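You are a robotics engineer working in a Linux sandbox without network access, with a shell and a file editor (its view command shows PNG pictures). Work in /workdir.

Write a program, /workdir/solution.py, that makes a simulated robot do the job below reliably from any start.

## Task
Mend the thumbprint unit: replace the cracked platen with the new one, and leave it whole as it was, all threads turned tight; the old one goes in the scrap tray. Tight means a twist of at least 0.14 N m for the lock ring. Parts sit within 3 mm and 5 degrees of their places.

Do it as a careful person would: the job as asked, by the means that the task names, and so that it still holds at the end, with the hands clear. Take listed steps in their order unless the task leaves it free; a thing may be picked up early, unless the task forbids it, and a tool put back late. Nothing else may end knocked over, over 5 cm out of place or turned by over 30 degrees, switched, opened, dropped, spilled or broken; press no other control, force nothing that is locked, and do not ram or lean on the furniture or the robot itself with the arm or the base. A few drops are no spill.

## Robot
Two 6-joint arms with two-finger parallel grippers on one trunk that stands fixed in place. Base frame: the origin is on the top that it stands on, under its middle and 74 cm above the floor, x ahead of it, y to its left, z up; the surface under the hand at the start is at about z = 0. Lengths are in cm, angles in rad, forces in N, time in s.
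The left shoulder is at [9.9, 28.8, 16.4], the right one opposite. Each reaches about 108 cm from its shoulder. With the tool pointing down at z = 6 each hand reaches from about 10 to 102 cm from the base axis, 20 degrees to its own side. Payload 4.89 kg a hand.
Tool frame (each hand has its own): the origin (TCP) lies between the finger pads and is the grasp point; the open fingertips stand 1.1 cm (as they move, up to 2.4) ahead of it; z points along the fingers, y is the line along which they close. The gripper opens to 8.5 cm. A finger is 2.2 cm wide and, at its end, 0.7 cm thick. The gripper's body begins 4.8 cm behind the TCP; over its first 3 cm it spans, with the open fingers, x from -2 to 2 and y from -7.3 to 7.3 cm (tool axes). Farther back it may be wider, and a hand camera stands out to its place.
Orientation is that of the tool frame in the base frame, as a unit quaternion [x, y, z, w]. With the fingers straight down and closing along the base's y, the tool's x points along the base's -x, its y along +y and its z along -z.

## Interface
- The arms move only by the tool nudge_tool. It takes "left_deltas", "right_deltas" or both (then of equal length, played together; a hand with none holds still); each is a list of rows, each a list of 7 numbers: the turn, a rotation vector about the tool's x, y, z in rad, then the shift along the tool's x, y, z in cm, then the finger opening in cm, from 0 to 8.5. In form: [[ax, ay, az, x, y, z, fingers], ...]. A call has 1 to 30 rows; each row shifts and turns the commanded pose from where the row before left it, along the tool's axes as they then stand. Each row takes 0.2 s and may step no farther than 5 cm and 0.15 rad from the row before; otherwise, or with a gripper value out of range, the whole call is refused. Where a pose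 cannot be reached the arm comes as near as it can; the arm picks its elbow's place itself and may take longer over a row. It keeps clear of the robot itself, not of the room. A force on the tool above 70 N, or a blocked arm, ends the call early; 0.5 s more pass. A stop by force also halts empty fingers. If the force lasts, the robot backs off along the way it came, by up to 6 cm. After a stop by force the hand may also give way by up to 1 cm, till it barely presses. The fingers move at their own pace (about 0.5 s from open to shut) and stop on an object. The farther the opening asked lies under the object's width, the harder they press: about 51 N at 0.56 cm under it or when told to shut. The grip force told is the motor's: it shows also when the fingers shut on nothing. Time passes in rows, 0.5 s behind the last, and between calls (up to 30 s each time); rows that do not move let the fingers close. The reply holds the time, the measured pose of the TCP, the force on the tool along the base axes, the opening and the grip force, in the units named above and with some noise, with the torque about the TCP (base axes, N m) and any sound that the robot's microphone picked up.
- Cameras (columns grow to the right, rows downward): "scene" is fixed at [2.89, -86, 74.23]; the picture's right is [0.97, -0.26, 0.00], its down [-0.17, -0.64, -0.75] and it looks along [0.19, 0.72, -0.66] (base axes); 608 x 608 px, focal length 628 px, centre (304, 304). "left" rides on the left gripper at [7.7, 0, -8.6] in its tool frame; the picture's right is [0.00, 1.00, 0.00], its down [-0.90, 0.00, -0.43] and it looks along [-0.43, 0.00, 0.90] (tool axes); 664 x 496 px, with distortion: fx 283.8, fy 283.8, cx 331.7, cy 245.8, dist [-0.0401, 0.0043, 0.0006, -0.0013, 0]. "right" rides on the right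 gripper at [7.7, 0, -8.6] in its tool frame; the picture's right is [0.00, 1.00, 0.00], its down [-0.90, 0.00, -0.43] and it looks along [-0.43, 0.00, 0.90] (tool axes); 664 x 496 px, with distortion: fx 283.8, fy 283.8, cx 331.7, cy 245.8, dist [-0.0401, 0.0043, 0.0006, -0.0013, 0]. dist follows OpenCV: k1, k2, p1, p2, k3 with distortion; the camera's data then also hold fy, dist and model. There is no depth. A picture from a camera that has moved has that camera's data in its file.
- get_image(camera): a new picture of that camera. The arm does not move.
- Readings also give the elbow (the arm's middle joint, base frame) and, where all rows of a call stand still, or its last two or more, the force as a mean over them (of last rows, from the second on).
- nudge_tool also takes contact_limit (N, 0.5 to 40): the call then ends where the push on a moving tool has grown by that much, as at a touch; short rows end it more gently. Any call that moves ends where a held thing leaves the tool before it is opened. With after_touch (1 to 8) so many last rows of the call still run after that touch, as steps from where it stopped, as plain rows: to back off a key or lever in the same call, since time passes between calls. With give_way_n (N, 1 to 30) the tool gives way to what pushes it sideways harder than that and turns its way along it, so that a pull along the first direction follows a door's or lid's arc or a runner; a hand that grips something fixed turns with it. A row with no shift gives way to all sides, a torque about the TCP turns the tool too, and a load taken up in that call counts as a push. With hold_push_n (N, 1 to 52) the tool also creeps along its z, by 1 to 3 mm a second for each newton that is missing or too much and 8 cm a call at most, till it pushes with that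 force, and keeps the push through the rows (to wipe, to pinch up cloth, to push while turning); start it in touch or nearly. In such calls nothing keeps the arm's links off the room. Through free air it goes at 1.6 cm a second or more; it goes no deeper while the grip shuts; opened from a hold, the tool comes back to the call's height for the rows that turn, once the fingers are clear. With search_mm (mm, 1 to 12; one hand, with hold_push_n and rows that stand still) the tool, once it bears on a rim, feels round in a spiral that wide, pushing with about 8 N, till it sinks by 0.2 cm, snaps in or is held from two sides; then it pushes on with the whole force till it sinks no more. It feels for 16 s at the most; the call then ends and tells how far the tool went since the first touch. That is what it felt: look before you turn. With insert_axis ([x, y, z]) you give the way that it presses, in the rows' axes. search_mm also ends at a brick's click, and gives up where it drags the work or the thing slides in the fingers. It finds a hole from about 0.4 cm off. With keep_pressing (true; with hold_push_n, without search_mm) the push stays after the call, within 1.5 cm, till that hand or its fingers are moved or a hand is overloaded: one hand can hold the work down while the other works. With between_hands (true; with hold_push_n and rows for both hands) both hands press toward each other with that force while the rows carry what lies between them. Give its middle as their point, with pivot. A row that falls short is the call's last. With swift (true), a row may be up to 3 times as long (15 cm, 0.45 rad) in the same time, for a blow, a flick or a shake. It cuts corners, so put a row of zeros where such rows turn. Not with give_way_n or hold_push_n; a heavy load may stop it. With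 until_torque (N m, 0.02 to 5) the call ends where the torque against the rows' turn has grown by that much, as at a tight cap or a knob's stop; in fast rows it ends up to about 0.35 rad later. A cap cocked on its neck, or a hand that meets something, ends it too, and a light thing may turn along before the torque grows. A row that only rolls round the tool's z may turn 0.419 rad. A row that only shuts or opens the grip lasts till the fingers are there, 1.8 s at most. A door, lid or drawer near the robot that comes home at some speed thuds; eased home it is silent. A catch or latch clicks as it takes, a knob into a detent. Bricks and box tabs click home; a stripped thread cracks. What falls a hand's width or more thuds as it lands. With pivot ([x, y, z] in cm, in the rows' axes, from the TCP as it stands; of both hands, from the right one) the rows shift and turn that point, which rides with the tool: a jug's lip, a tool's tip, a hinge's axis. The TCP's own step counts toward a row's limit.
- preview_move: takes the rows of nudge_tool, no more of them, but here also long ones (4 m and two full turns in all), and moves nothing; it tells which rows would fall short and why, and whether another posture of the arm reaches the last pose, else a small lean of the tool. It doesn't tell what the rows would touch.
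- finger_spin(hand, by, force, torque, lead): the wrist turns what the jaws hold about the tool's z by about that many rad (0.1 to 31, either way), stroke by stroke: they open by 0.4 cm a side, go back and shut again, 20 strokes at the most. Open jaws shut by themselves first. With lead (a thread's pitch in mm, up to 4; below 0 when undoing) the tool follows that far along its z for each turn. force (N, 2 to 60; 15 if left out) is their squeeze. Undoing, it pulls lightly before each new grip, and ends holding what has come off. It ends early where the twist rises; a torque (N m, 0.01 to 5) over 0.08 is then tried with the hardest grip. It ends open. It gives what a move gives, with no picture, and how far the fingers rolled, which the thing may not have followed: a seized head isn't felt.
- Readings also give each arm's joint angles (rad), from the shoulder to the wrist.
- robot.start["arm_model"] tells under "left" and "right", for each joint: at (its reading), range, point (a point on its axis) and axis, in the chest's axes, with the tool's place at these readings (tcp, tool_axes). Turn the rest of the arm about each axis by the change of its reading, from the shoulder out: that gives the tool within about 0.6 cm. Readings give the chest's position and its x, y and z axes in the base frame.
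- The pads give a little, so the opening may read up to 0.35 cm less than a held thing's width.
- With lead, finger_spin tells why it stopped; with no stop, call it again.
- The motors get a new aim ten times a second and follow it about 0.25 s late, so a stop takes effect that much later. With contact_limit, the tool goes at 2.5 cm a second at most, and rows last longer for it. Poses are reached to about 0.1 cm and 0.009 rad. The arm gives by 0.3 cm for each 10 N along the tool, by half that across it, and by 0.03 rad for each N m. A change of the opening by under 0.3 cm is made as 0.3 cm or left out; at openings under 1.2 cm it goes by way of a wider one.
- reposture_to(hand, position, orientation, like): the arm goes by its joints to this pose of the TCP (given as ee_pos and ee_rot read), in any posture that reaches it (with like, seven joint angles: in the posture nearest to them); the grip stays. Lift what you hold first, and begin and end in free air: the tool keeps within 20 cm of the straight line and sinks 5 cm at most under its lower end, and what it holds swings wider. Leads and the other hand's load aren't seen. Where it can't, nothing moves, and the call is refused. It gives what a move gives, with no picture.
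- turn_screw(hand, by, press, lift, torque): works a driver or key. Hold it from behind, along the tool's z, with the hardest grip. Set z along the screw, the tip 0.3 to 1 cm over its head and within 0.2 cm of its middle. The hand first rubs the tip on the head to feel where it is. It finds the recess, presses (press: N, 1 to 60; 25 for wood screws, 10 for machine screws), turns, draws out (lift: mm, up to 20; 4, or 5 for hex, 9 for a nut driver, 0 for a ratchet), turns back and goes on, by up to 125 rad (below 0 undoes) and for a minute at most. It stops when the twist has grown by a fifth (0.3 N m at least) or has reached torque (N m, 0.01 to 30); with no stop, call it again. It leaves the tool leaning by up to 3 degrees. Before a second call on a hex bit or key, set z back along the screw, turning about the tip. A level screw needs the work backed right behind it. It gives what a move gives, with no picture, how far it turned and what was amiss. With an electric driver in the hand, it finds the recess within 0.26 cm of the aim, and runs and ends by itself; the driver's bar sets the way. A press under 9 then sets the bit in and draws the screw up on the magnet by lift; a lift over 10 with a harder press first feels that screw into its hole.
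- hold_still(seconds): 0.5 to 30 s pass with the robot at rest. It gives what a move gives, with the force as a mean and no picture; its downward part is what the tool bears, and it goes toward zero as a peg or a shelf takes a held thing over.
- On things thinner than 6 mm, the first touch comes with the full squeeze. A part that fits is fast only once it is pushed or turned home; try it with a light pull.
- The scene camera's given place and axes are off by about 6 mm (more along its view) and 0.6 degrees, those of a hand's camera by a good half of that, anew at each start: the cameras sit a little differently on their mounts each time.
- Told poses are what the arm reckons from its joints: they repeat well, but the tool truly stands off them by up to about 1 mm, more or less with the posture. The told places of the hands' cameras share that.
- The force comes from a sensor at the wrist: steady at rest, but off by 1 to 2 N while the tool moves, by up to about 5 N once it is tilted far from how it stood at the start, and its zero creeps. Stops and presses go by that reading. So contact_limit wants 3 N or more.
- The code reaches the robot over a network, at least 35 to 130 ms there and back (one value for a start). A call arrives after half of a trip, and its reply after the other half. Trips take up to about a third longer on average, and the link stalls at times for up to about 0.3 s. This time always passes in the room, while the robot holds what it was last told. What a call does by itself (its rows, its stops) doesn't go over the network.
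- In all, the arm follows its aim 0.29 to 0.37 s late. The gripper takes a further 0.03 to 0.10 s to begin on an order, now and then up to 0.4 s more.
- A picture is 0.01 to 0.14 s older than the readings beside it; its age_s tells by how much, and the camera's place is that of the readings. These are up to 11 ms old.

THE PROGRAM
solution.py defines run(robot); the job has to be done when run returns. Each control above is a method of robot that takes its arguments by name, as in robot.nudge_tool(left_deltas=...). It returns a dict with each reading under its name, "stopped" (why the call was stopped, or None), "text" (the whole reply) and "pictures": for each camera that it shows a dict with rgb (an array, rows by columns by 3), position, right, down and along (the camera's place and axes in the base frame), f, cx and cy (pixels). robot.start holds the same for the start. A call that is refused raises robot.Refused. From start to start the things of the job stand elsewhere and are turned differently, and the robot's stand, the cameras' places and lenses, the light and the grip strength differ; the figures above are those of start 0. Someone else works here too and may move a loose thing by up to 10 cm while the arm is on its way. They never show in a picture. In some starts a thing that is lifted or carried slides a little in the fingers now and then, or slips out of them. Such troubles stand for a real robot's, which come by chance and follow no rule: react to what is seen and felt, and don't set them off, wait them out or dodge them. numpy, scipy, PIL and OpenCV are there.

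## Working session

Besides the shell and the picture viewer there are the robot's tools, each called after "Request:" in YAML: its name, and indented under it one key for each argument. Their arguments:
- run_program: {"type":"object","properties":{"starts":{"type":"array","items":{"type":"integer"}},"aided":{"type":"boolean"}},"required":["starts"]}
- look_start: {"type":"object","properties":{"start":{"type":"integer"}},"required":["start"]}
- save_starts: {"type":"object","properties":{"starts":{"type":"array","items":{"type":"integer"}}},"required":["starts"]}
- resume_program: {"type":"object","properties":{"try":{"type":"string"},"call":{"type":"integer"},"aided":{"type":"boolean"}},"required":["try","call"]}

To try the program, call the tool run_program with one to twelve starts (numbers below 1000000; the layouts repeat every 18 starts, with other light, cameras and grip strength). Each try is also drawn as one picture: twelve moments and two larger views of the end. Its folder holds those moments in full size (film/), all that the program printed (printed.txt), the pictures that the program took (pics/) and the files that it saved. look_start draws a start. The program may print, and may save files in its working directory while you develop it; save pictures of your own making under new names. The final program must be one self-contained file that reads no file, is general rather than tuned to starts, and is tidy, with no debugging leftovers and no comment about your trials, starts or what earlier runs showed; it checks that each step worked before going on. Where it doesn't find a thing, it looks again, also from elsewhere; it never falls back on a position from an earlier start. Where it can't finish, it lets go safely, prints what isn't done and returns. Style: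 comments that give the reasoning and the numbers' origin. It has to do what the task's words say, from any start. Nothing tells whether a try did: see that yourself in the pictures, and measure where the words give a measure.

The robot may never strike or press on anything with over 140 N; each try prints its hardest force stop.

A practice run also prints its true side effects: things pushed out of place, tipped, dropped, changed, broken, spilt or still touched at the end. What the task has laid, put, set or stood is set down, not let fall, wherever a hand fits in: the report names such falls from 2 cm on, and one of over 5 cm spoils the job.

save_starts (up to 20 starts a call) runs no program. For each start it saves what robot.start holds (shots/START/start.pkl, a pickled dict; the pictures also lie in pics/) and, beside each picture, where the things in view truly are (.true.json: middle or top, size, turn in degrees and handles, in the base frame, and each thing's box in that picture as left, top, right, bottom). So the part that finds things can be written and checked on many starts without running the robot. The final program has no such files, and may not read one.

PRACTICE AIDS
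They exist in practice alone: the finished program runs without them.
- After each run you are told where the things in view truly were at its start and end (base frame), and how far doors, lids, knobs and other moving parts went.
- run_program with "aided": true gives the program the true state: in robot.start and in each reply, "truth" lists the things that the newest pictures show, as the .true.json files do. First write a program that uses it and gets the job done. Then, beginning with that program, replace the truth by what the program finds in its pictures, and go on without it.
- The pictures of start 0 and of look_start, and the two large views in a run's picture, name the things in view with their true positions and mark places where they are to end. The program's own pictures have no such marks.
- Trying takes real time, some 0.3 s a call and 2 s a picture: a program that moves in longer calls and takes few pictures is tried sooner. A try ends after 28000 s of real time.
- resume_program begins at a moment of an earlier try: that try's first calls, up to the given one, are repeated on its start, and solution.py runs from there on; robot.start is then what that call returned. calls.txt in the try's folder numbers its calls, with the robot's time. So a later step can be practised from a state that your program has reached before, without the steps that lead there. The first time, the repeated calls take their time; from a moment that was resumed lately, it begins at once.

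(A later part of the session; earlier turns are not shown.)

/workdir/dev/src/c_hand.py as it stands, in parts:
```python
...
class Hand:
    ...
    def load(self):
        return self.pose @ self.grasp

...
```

```bash
cd /workdir && grep -n 'v02[6-9]\|v03[0-2]\|spot\|STEP' runs/016_start8/log.txt | cut -c1-70 | sed -n 5,22p; ls runs/016_start8/film; python3 - <<'EOF'
import cv2, numpy as np, glob
a=cv2.imread(glob.glob('/workdir/runs/016_start8/film/05*')[0]); print(a.shape)
ims=[cv2.imread(f) for f in ['/workdir/runs/016_start5/film/11_196s.png','/workdir/runs/016_start11/film/11_288s.png']]
cv2.imwrite('/tmp/m.png', np.hstack([cv2.resize(i,(608,608)) for i in [a]+ims[1:]]))
EOF
```

```text
29:  78.7 c55 STEP remove_ring
62: 166.1 c108 spot [14. 10.  0.] True
66: 175.7 c114 STEP remove_seal
77: 198.8 c134   v026 r [17.34 -5.94 14.36] 3.04 unit17.3,-5.9,0.0/y-7
80: 204.9 c137   v027 r [28.    3.09 17.05] 1.57 unit17.3,-5.9,0.0/y-7
90: 238.8 c156   v028 l [26.76 19.6  14.92] -1.57 unit17.3,-5.9,0.0/y-
93: 247.0 c161   v029 l [27.26 19.13 11.16] -1.58 unit17.3,-5.9,0.0/y-
94: 251.7 c163 spot [42. -3.  0.] True
95: 256.6 c165   v030 r [41.95 -2.94  5.06] 0.79 unit17.3,-5.9,0.0/y-7
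98: 262.9 c169 STEP fit_platen
99: 265.5 c172   v031 r [32.25 -2.99 14.37] 0.79 unit17.3,-5.9,0.0/y-7
101: 267.2 c174   v032 r [32.5  -3.06  6.61] 0.79 unit17.3,-5.9,0.0/y-
118: 302.1 c201 STEP fit_seal
171: 380.8 c269 STEP fit_ring
222: 519.4 c354 STEP fit_guide
00_0s.png
01_27s.png
02_57s.png
03_85s.png
04_109s.png
05_141s.png
06_189s.png
07_236s.png
08_299s.png
09_369s.png
10_486s.png
11_600s.png
(400, 640, 3)
```

View /tmp/m.png

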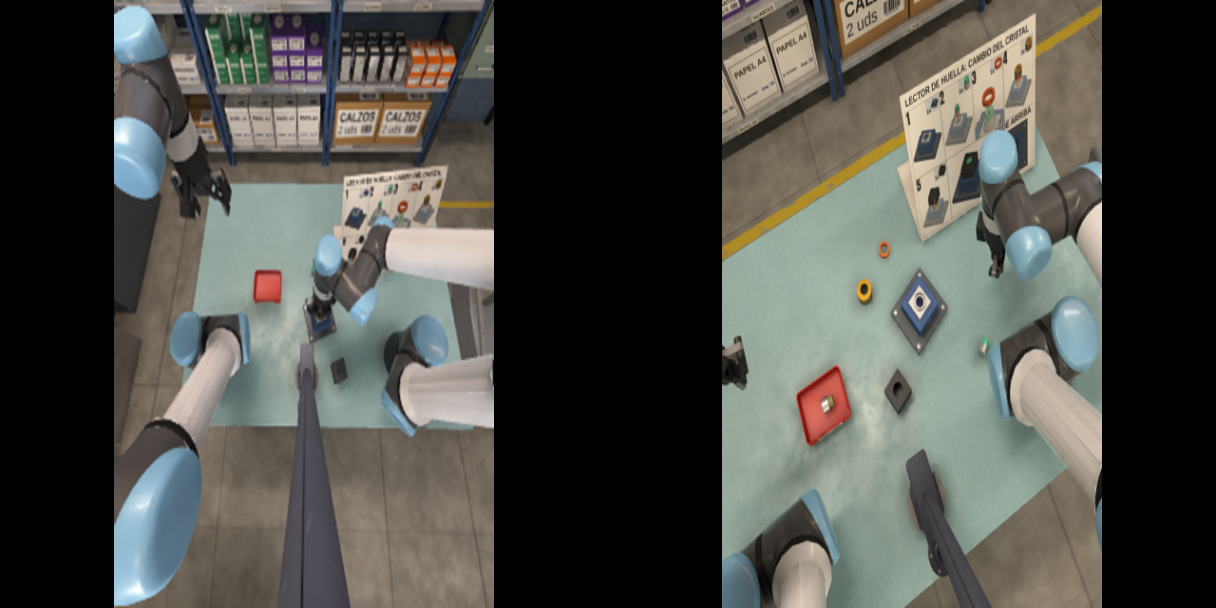

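```bash
cd /workdir && python3 - <<'EOF'
import pickle, numpy as np, glob
np.set_printoptions(precision=2, suppress=True)
s=pickle.load(open(sorted(glob.glob('shots/*/start.pkl'))[0],'rb'))
for side in ('right','left'):
    m=s['arm_model'][side]
    print(side, {k:(v if k not in('point','axis','at','range') else '') for k,v in m.items()})
    for p,a,q,r in zip(m['point'],m['axis'],m['at'],m['range']): print('  ',np.array(p)+[0,0,16.39],np.array(a),q,r)
    print(s[side+'_ee_pos'], s[side+'_elbow'])
EOF
```

```text
right {'at': '', 'range': '', 'point': '', 'axis': '', 'slides': [False, False, False, False, False, False, False], 'tcp': [53.11, -18.18, 14.93], 'tool_axes': [[-1.0, 0.0017, -0.0015], [0.0016, 1.0, 0.0012], [0.0015, 0.0012, -1.0]]}
   [  6.   -42.    16.39] [0. 0. 1.] 0.21101 [-2.96706, 2.96706]
   [  3.11 -28.51  16.39] [-0.21  0.98  0.  ] 0.0459 [-1.65806, 1.95477]
   [  3.11 -28.51  16.39] [0. 0. 0.] 0.0 [0.0, 0.0]
   [  7.76 -40.91  58.85] [-0.21  0.98  0.  ] 1.61024 [0.03491, 2.86234]
   [ 45.95 -32.73  55.51] [ 0.21 -0.98  0.  ] 1.65789 [-1.15192, 4.76475]
   [ 43.29 -20.31  55.51] [-0.98 -0.21 -0.  ] 1.56992 [-2.96706, 2.96706]
   [ 53.08 -18.2   45.53] [ 0.  0. -1.] 0.21258 [-3.05433, 3.05433]
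[53.12, -18.18, 31.33] [7.79, -40.9, 58.91]
left {'at': '', 'range': '', 'point': '', 'axis': '', 'slides': [False, False, False, False, False, False, False], 'tcp': [63.07, 44.76, 10.4], 'tool_axes': [[-1.0, 0.0001, -0.0007], [0.0001, 1.0, -0.0004], [0.0007, -0.0004, -1.0]]}
   [ 6.   42.   16.39] [ 0.  0. -1.] -0.28536 [-2.96706, 2.96706]
   [ 9.88 28.76 16.39] [-0.28  0.96  0.  ] 0.16581 [-1.65806, 1.95477]
   [ 9.88 28.76 16.39] [0. 0. 0.] 0.0 [0.0, 0.0]
   [12.93 43.3  58.31] [-0.28  0.96  0.  ] 1.59279 [0.03491, 2.86234]
   [49.88 54.14 50.99] [ 0.28 -0.96  0.  ] 1.75912 [-1.15192, 4.76475]
   [53.46 41.96 50.99] [0.96 0.28 0.  ] 1.57027 [-2.96706, 2.96706]
   [63.06 44.77 41.  ] [-0.  0.  1.] -0.28554 [-3.05433, 3.05433]
[63.07, 44.72, 26.8] [12.91, 43.3, 58.28]
```

```bash
cd /workdir && for r in 2 3 6 7 8 10; do echo == $r; sed -n '/STEP fit_platen/,$p' runs/016_start$r/log.txt | grep 'left \|lowered [nl]\|touch\|pressed\|SOUND\|closed seal\|screw\|tighten' | cut -c8-100 | awk '{k=$2; if(k=="tighten"){t=$0; n++} else {if(t){print t, "n="n; t="";n=0}; print}}' | sed 's/^c[0-9]* //' | grep -v 'screw.*None' | tr '\n' ';' | sed 's/  */ /g'; echo; done; sed -n '/STEP fit_seal/,/STEP fit_ring/p' runs/016_start2/log.txt | grep 'press ' | cut -c14-80 | tr '\n' ';'; grep -h -m2 undo runs/016_*/log.txt | awk '{print $0}' | cut -c14-45 | tr '\n' ';'; grep -h 'pull finger' runs/016_*/log.txt | cut -c30-50 | tr '\n' ';'
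```

```text
== 2
lowered new platen 0 [22.29 -5.16 5.49] [0. 0.1 0.6];left new platen [0.4 0.28 5.6 ] 10.86 0.89;closed seal 3.34 17.1 [0.2 0. 1.8];left seal [-0.11 0.05 7.3 ] 0.37 0.82;touch -0.0;pressed 0.01 3.4;left seal [-0.13 0.04 7.31] 0.78 0.8;lowered lock ring 0 [22.29 -5.19 8.15] [0. 0.3 0.7];lowered lock ring 0.08 [22.41 -5.24 8.15] [-0.2 0.2 -1.5];lowered lock ring 0.08 [22.41 -5.08 8.12] [-0.2 0.2 0.4];lowered lock ring 0.08 [22.28 -5.13 8.13] [0. 0. 0.4];lowered lock ring 0.08 [22.24 -5.21 6.07] [ 0.2 0.6 -2.7];screw 33 [22.25 -5.29 5.57] [-0.05 0. -0.17] [-0.7 -0.4 0.3] stopped in row 27 (rig;tighten 1.05 [-0.09 0.03 0.48] [-1.4 -2. 8.8] n=7;left lock ring [-0.06 0.06 5.62] 1.31 0.7;
== 3
lowered new platen 0 [24.9 -8.89 6.2 ] [-0.8 -0.5 -0.6];lowered new platen 0.08 [24.95 -8.89 6.23] [-1.2 0.2 0.1];lowered new platen 0.08 [24.87 -8.89 6.24] [-0.8 -0.7 0.1];lowered new platen 0.08 [24.83 -8.75 6.32] [-0.3 -0.5 -0.3];lowered new platen 0.08 [24.81 -8.94 5.53] [0.2 0. 0.5];left new platen [0.05 0.09 5.83] 6.02 0.91;closed seal 3.27 17.4 [ 0. -0.8 1.6];left seal [-0.05 0. 7.35] 1.93 0.83;touch 0.07;pressed -0.01 5.1;left seal [-0.05 0.01 7.3 ] 1.29 0.79;lowered lock ring 0 [24.89 -8.91 8.07] [-0.4 0.3 0.3];lowered lock ring 0.08 [25.04 -8.92 8.08] [-0.4 0.6 0.2];lowered lock ring 0.08 [24.93 -8.89 8.1 ] [-0.6 -0.4 0.4];lowered lock ring 0.08 [24.86 -8.89 8.08] [-0.7 0.7 -0.3];lowered lock ring 0.08 [24.88 -8.97 6.01] [-0.4 0.5 -3.4];screw 33 [24.96 -9. 5.51] [ 0. 0.03 -0.18] [-0.3 0. -1.1] stopped in row 28 (rig;tighten 0.97 [-0.1 -0.04 0.47] [-2. -1.4 10.3] n=6;left lock ring [-0.08 -0.01 5.62] 0.84 0.7;left finger guide [ 0.01 -0.05 5.08] 0.37 0.94;touch 0.11; SOUND snap;pressed 0.02 6.8; STOP stopped in row 3 (right hand): the held thing left the tool; the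 commanded pose ;
== 6
lowered new platen 0 [28.88 -5.02 5.49] [ 0.5 -0.2 -0.2];left new platen [0.07 0.12 5.87] 8.16 0.89;closed seal 3.36 16.8 [-0.4 -0.1 -0.9];left seal [-0.02 0.03 7.32] 0.86 0.84;touch -0.02;pressed -0.04 3.3;left seal [-0.05 0.11 7.31] 1.07 0.81;lowered lock ring 0 [28.84 -4.94 6.28] [0.5 0.3 0.2];lowered lock ring 0.08 [28.83 -5.02 6.01] [ 1.4 0.9 -3.7];screw 33 [28.84 -5.05 5.56] [-0.01 0.12 -0.16] [1.2 0.6 0. ] stopped in row 27 (right ;tighten 0.94 [-0.12 0.02 0.65] [-1.9 -1.5 10.1] n=7;left lock ring [0.01 0.02 5.54] 0.98 0.64;left finger guide [0. 0.02 5.08] 0.03 0.98;touch 0.09; SOUND snap;pressed -0.0 7.3; STOP stopped in row 3 (right hand): the held thing left the tool; the commanded pose ;
== 7
lowered new platen 0 [ 9.8 -14.71 5.64] [-0.2 0.9 1.7];left new platen [-0.17 -0.06 5.75] 6.54 0.91;closed seal 3.36 18.9 [-0.1 0.1 0. ];left seal [ 0.03 -0.02 7.53] 1.75 0.88;touch 0.28;pressed 0.01 2.0;left seal [-0.02 -0. 7.29] 0.87 0.82;lowered lock ring 0 [ 9.86 -14.72 6.04] [ 0.4 1.5 -1.7];screw 33 [ 9.81 -14.76 5.63] [-0.17 0.06 -0.18] [0.4 2. 0.9] stopped in row 27 (rig;tighten 1.2 [-0.16 -0.1 0.36] [-1.5 -0.7 9.4] n=6;left lock ring [-0.04 -0.02 5.57] 0.86 0.7;left finger guide [-0.03 -0. 5.09] 0.12 0.94;touch 0.13; SOUND snap; STOP stopped in row 6 (right hand): the held thing left the tool; the commanded pose ;pressed 0.01 1.7;left finger guide [-0. 0.02 4.96] 1.57 0.87;
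== 8
lowered new platen 0 [17.3 -5.92 5.49] [-0.2 -0.1 0.5];left new platen [ 0.08 -0.13 5.79] 7.25 0.88;closed seal 3.36 16.5 [-0.2 0.1 0.1];left seal [0.06 0.04 7.29] 1.28 0.81;touch -0.0; STOP stopped in row 4 (right hand): the held thing left the tool; the commanded pose ;pressed -0.04 1.3;left seal [0.04 0. 7.25] 1.62 0.79;lowered lock ring 0 [17.31 -5.93 6.04] [ 0.2 0.3 -2.5];screw 33 [17.26 -5.95 5.57] [ 0.01 0.04 -0.21] [0.2 0.2 1.2] stopped in row 27 (right ;tighten 1.18 [0.01 0.37 0.34] [-3.8 -3.2 11.7] n=6;left lock ring [-0.03 0.02 5.58] 1.28 0.68;left finger guide [ 0.05 -0.01 5.03] 1.14 0.88;touch 0.09; SOUND snap; STOP stopped in row 6 (right hand): the held thing left the tool; the commanded pose ;pressed -0.02 1.3;left finger guide [-0. 0.05 4.92] 2.03 0.87;
== 10
lowered new platen 0 [15.2 15.17 5.65] [0.7 0.1 0.5];left new platen [-0.1 0.08 5.79] 7.14 0.94;closed seal 3.36 19.8 [-0.1 0.1 -0.4];left seal [ 0.03 -0.03 7.28] 0.81 0.83;touch 0.01;pressed 0.02 1.3;left seal [ 0.03 -0. 7.3 ] 0.79 0.8;lowered lock ring 0 [15.16 15.11 6.03] [ 0.4 -0.2 -1.9]; STOP stopped in row 27 (left hand): the torque grew by the amount asked; the commande;screw 33 [15.12 15.15 5.61] [-0.07 0.03 -0.2 ] [0.4 0.4 0.9] stopped in row 27 (left h;tighten -0.48 [-0.01 0.14 0.43] [-1.4 2. 9.7] n=6;left lock ring [-0.15 0. 5.29] 4.1 0.71;left finger guide [ 0.02 -0.02 5.11] 0.68 0.93;touch 0.1; SOUND snap; STOP stopped in row 6 (left hand): the held thing left the tool; the commanded pose i;pressed -0.0 0.2;left finger guide [-0.01 -0. 4.94] 1.16 0.89;
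ress [22.24 -5.19 11.51] [0.  0.1 0. ] 3.34;ress [22.23 -5.21 11.39] [0.1 0.4 0.1] 3.34;ress [22.25 -5.21 11.17] [-0.1  0.5  0.1] 3.34;ress [22.25 -5.2  11.14] [0.1 0.4 2.2] 3.34;ress [22.26 -5.2  11.12] [-0.4  0.   5.2] 3.34;ress [22.21 -5.24 11.02] [0.4 1.1 5.4] 3.34;ress [22.24 -5.23 10.92] [-0.5 -0.7  9.7] 3.34;ress [22.27 -5.19 10.8 ] [-0.4 -0.4 10.4] 3.34;ress [22.25 -5.2  10.72] [ 0.   0.6 11.6] 3.34;ress [22.25 -5.22 10.6 ] [ 0.1  0.4 12.5] 3.34;ress [22.24 -5.23 10.44] [ 0.2  0.7 12.8] 3.34;ress [22.26 -5.24 10.31] [ 0.2  1.  12.9] 3.34;ress [22.28 -5.21 10.12] [-0.2 -0.5 12.4] 3.34;ress [22.22 -5.2  10.  ] [ 0.6  0.8 12.6] 3.34;ress [22.23 -5.21  9.84] [ 0.6  0.9 13.2] 3.34;ress [22.28 -5.19 10.49] [-0.4 -0.1  3.3] 2.47;ress [22.3  -5.17 10.48] [-1.  -1.1  8.6] 2.47;ress [22.29 -5.19 10.47] [-0.3  0.3 10.8] 2.47;ress [22.3  -5.18 10.46] [-0.7 -0.4 16. ] 2.51;ress [22.32 -5.17 10.44] [-1.4 -1.1 21.6] 2.55;ress [22.32 -5.09 10.46] [-2.  -1.8 27.5] 2.32;do [ 0.04  0.01 -0.26] [-0.2  0.;do [ 0.03 -0.03 -0.25] [-0.3 -0.;do [-0.02  0.01 -0.16] [-4.7  5.;do [ 0.07 -0.01 -0.25] [-6.7  7.;do [ 0.07  0.   -0.26] [-2.6 -3.;do [ 0.03  0.04 -0.26] [-2.2 -2.;do [-0.05 -0.02 -0.26] [-3.4  2.;do [ 0.01 -0.04 -0.25] [-3.6  1.;do [-0.08 -0.01 -0.25] [-0.2  0.;do [-0.05 -0.02 -0.24] [-0.3  0.;do [ 0.   -0.08 -0.27] [-5.6 -0.;do [ 0.01 -0.03 -0.25] [-5.5 -0.;do [-0.02 -0.1  -0.25] [-0.9  0.;do [ 0.05 -0.07 -0.24] [-0.7 -0.;do [ 0.   -0.32 -0.27] [ 2.4 -0.;do [ 0.   -0.27 -0.25] [ 2.5 -0.;do [-0.05  0.02 -0.25] [ 0.3  0.;do [-0.03  0.02 -0.26] [ 0.2  0.;do [-0.11 -0.09 -0.26] [-1.1  0.;do [-0.04 -0.02 -0.25] [-0.3  0.;do [-0.07 -0.03 -0.26] [-0.4  0.;do [ 0.    0.   -0.25] [-0.2  0.;do [-0.04 -0.05 -0.27] [-0.3  0.;do [-0.08  0.03 -0.27] [0.3 0.6 ;0.01 8.26 -11.4 [0.2 ;0.01 8.67 -1.2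 [0.03 ;0.01 8.18 -11.5 [ 0. ;0.01 8.58 -0.9 [-0.02;0.01 8.19 -12.4 [-0.0;0.01 8.62 -0.3 [-0.07;0.01 8.25 -11.0 [ 0.1;0.01 8.7 -0.5 [ 0.02 ;0.01 8.26 -9.9 [ 0.04;0.01 8.65 -0.5 [-0.05;0.01 8.25 -11.3 [ 0.0;0.01 8.62 0.3 [-0.04 ;0.01 8.18 -11.4 [ 0.0;0.01 8.55 -0.7 [ 0.06;0.01 8.24 -10.8 [ 0.0;0.01 8.69 -0.3 [ 0.04;0.01 8.23 -11.2 [ 0.0;0.01 8.66 -1.0 [ 0.06;0.01 8.62 -0.3 [-0.08;0.01 8.59 -0.7 [-0.09;0.01 8.26 -11.8 [ 0.0;0.01 8.59 -0.5 [-0.04;
```

```bash
cd /workdir && python3 - <<'EOF'
import pickle, glob
for r in (2,3,6):
  for f in sorted(glob.glob(f'runs/016_start{r}/v*.pkl')):
    p=pickle.load(open(f,'rb'))
    if p['held']=='seal': print(r, f[-8:], p['reply']['right_finger_gap'], p['reply']['right_finger_force'], end=' | ')
  print()
EOF
cat dev/vt.py dev/pm.py
```

```text
2 v025.pkl 3.34 18.3 | 2 v026.pkl 3.34 35.2 | 2 v027.pkl 3.34 35.4 | 2 v030.pkl 3.34 35.1 | 2 v039.pkl 3.34 17.1 | 2 v040.pkl 3.34 17.5 | 2 v041.pkl 3.34 17.5 | 
3 v025.pkl 3.27 18.4 | 3 v026.pkl 3.27 44.4 | 3 v027.pkl 3.27 43.7 | 3 v030.pkl 3.27 44.1 | 3 v039.pkl 3.27 17.4 | 3 v040.pkl 3.27 17.2 | 3 v041.pkl 3.27 17.2 | 
6 v025.pkl 3.36 17.0 | 6 v026.pkl 3.36 41.7 | 6 v027.pkl 3.36 41.4 | 6 v030.pkl 3.36 41.6 | 6 v039.pkl 3.36 16.8 | 6 v040.pkl 3.36 17.1 | 6 v041.pkl 3.36 16.2 | 
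"""offline helpers"""
import pickle, os
_src=''.join(open(f'/workdir/dev/src/{f}').read() for f in sorted(os.listdir('/workdir/dev/src')) if f.endswith('.py'))
exec(compile(_src,'sol','exec'))
np.set_printoptions(precision=3,suppress=True,linewidth=220)
def note(*a): print(*a)
def load(f): return pickle.load(open(f,'rb'))
def lv(f,mount=np.zeros(6),gap=8.5):
    p=load(f)
    if p['rgb'].ndim<3: p['rgb']=cv2.imdecode(p['rgb'],1)
    if 'cam' not in p:
        R=np.array([p['right'],p['down'],p['along']]).T@CAMERA[:3,:3].T
        p['cam']='x'; p['reply']={'x_ee_pos':p['position']-R@CAMERA[:3,3]+[-.02,0,.03],'x_finger_gap':gap}
    r=p['reply']; h=p['cam']
    if mount is None: mount=p['mount']
    v=View(p,r[h+'_ee_pos'],r[h+'_finger_gap'],mount); v.p=p
    v.truth={t['name']:t for t in (p.get('truth') or [])}
    return v
def tpose(t):
    return pose_of([*t['centre'][:2],t['foot_top_z'][0]],np.radians(t['yaw'])*Z)
def draw(v,items,sc=2):
    im=cv2.resize(np.ascontiguousarray(v.p['rgb'][...,::-1]),None,fx=sc,fy=sc,interpolation=cv2.INTER_CUBIC)
    for shapes,pose,mask in items:
        P,n,c=outline(v,shapes,pose,mask)
        if not len(P): continue
        uv=v.project(moved(pose,P)); e,w=nearest_edges(v,uv,n,c,1.5)
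        for x,y,ww,nn in zip(uv,e,w,n):
            good=ww>.25 and abs((x-y)@nn)<1
            cv2.circle(im,tuple(int(a) for a in np.round((x+.5)*sc-.5)),1,(0,255,0) if good else (255,0,255),-1)
    return im
def tile(ims,cols):
    h=max(i.shape[0] for i in ims); w=max(i.shape[1] for i in ims); M=np.zeros((-(-len(ims)//cols)*h,cols*w,3),np.uint8)
    for k,im in enumerate(ims): M[k//cols*h:k//cols*h+im.shape[0],k%cols*w:k%cols*w+im.shape[1]]=im
    return M
import sys, cv2, numpy as np, pickle
# usage: pm.py out cols scale crop files.pkl...
out, cols, sc, crop = sys.argv[1], int(sys.argv[2]), float(sys.argv[3]), sys.argv[4]
ims = []
for f in sys.argv[5:]:
    im = pickle.load(open(f,'rb'))['rgb']; im = (cv2.imdecode(im,1) if im.ndim<3 else im)[..., ::-1].copy()
    if crop != '-':
        x0, y0, x1, y1 = map(int, crop.split(',')); im = im[y0:y1, x0:x1]
    im = cv2.resize(im, None, fx=sc, fy=sc, interpolation=cv2.INTER_CUBIC if sc > 1 else cv2.INTER_AREA)
    cv2.putText(im, '/'.join(f.split('/')[-2:])[-40:], (4, 14), 0, 0.45, (0, 0, 255), 1)
    ims.append(im)
h = max(i.shape[0] for i in ims); w = max(i.shape[1] for i in ims)
rows = -(-len(ims) // cols)
M = np.zeros((rows * h, cols * w, 3), np.uint8)
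for k, im in enumerate(ims):
    M[k // cols * h:k // cols * h + im.shape[0], k % cols * w:k % cols * w + im.shape[1]] = im
cv2.imwrite(out, M)
```

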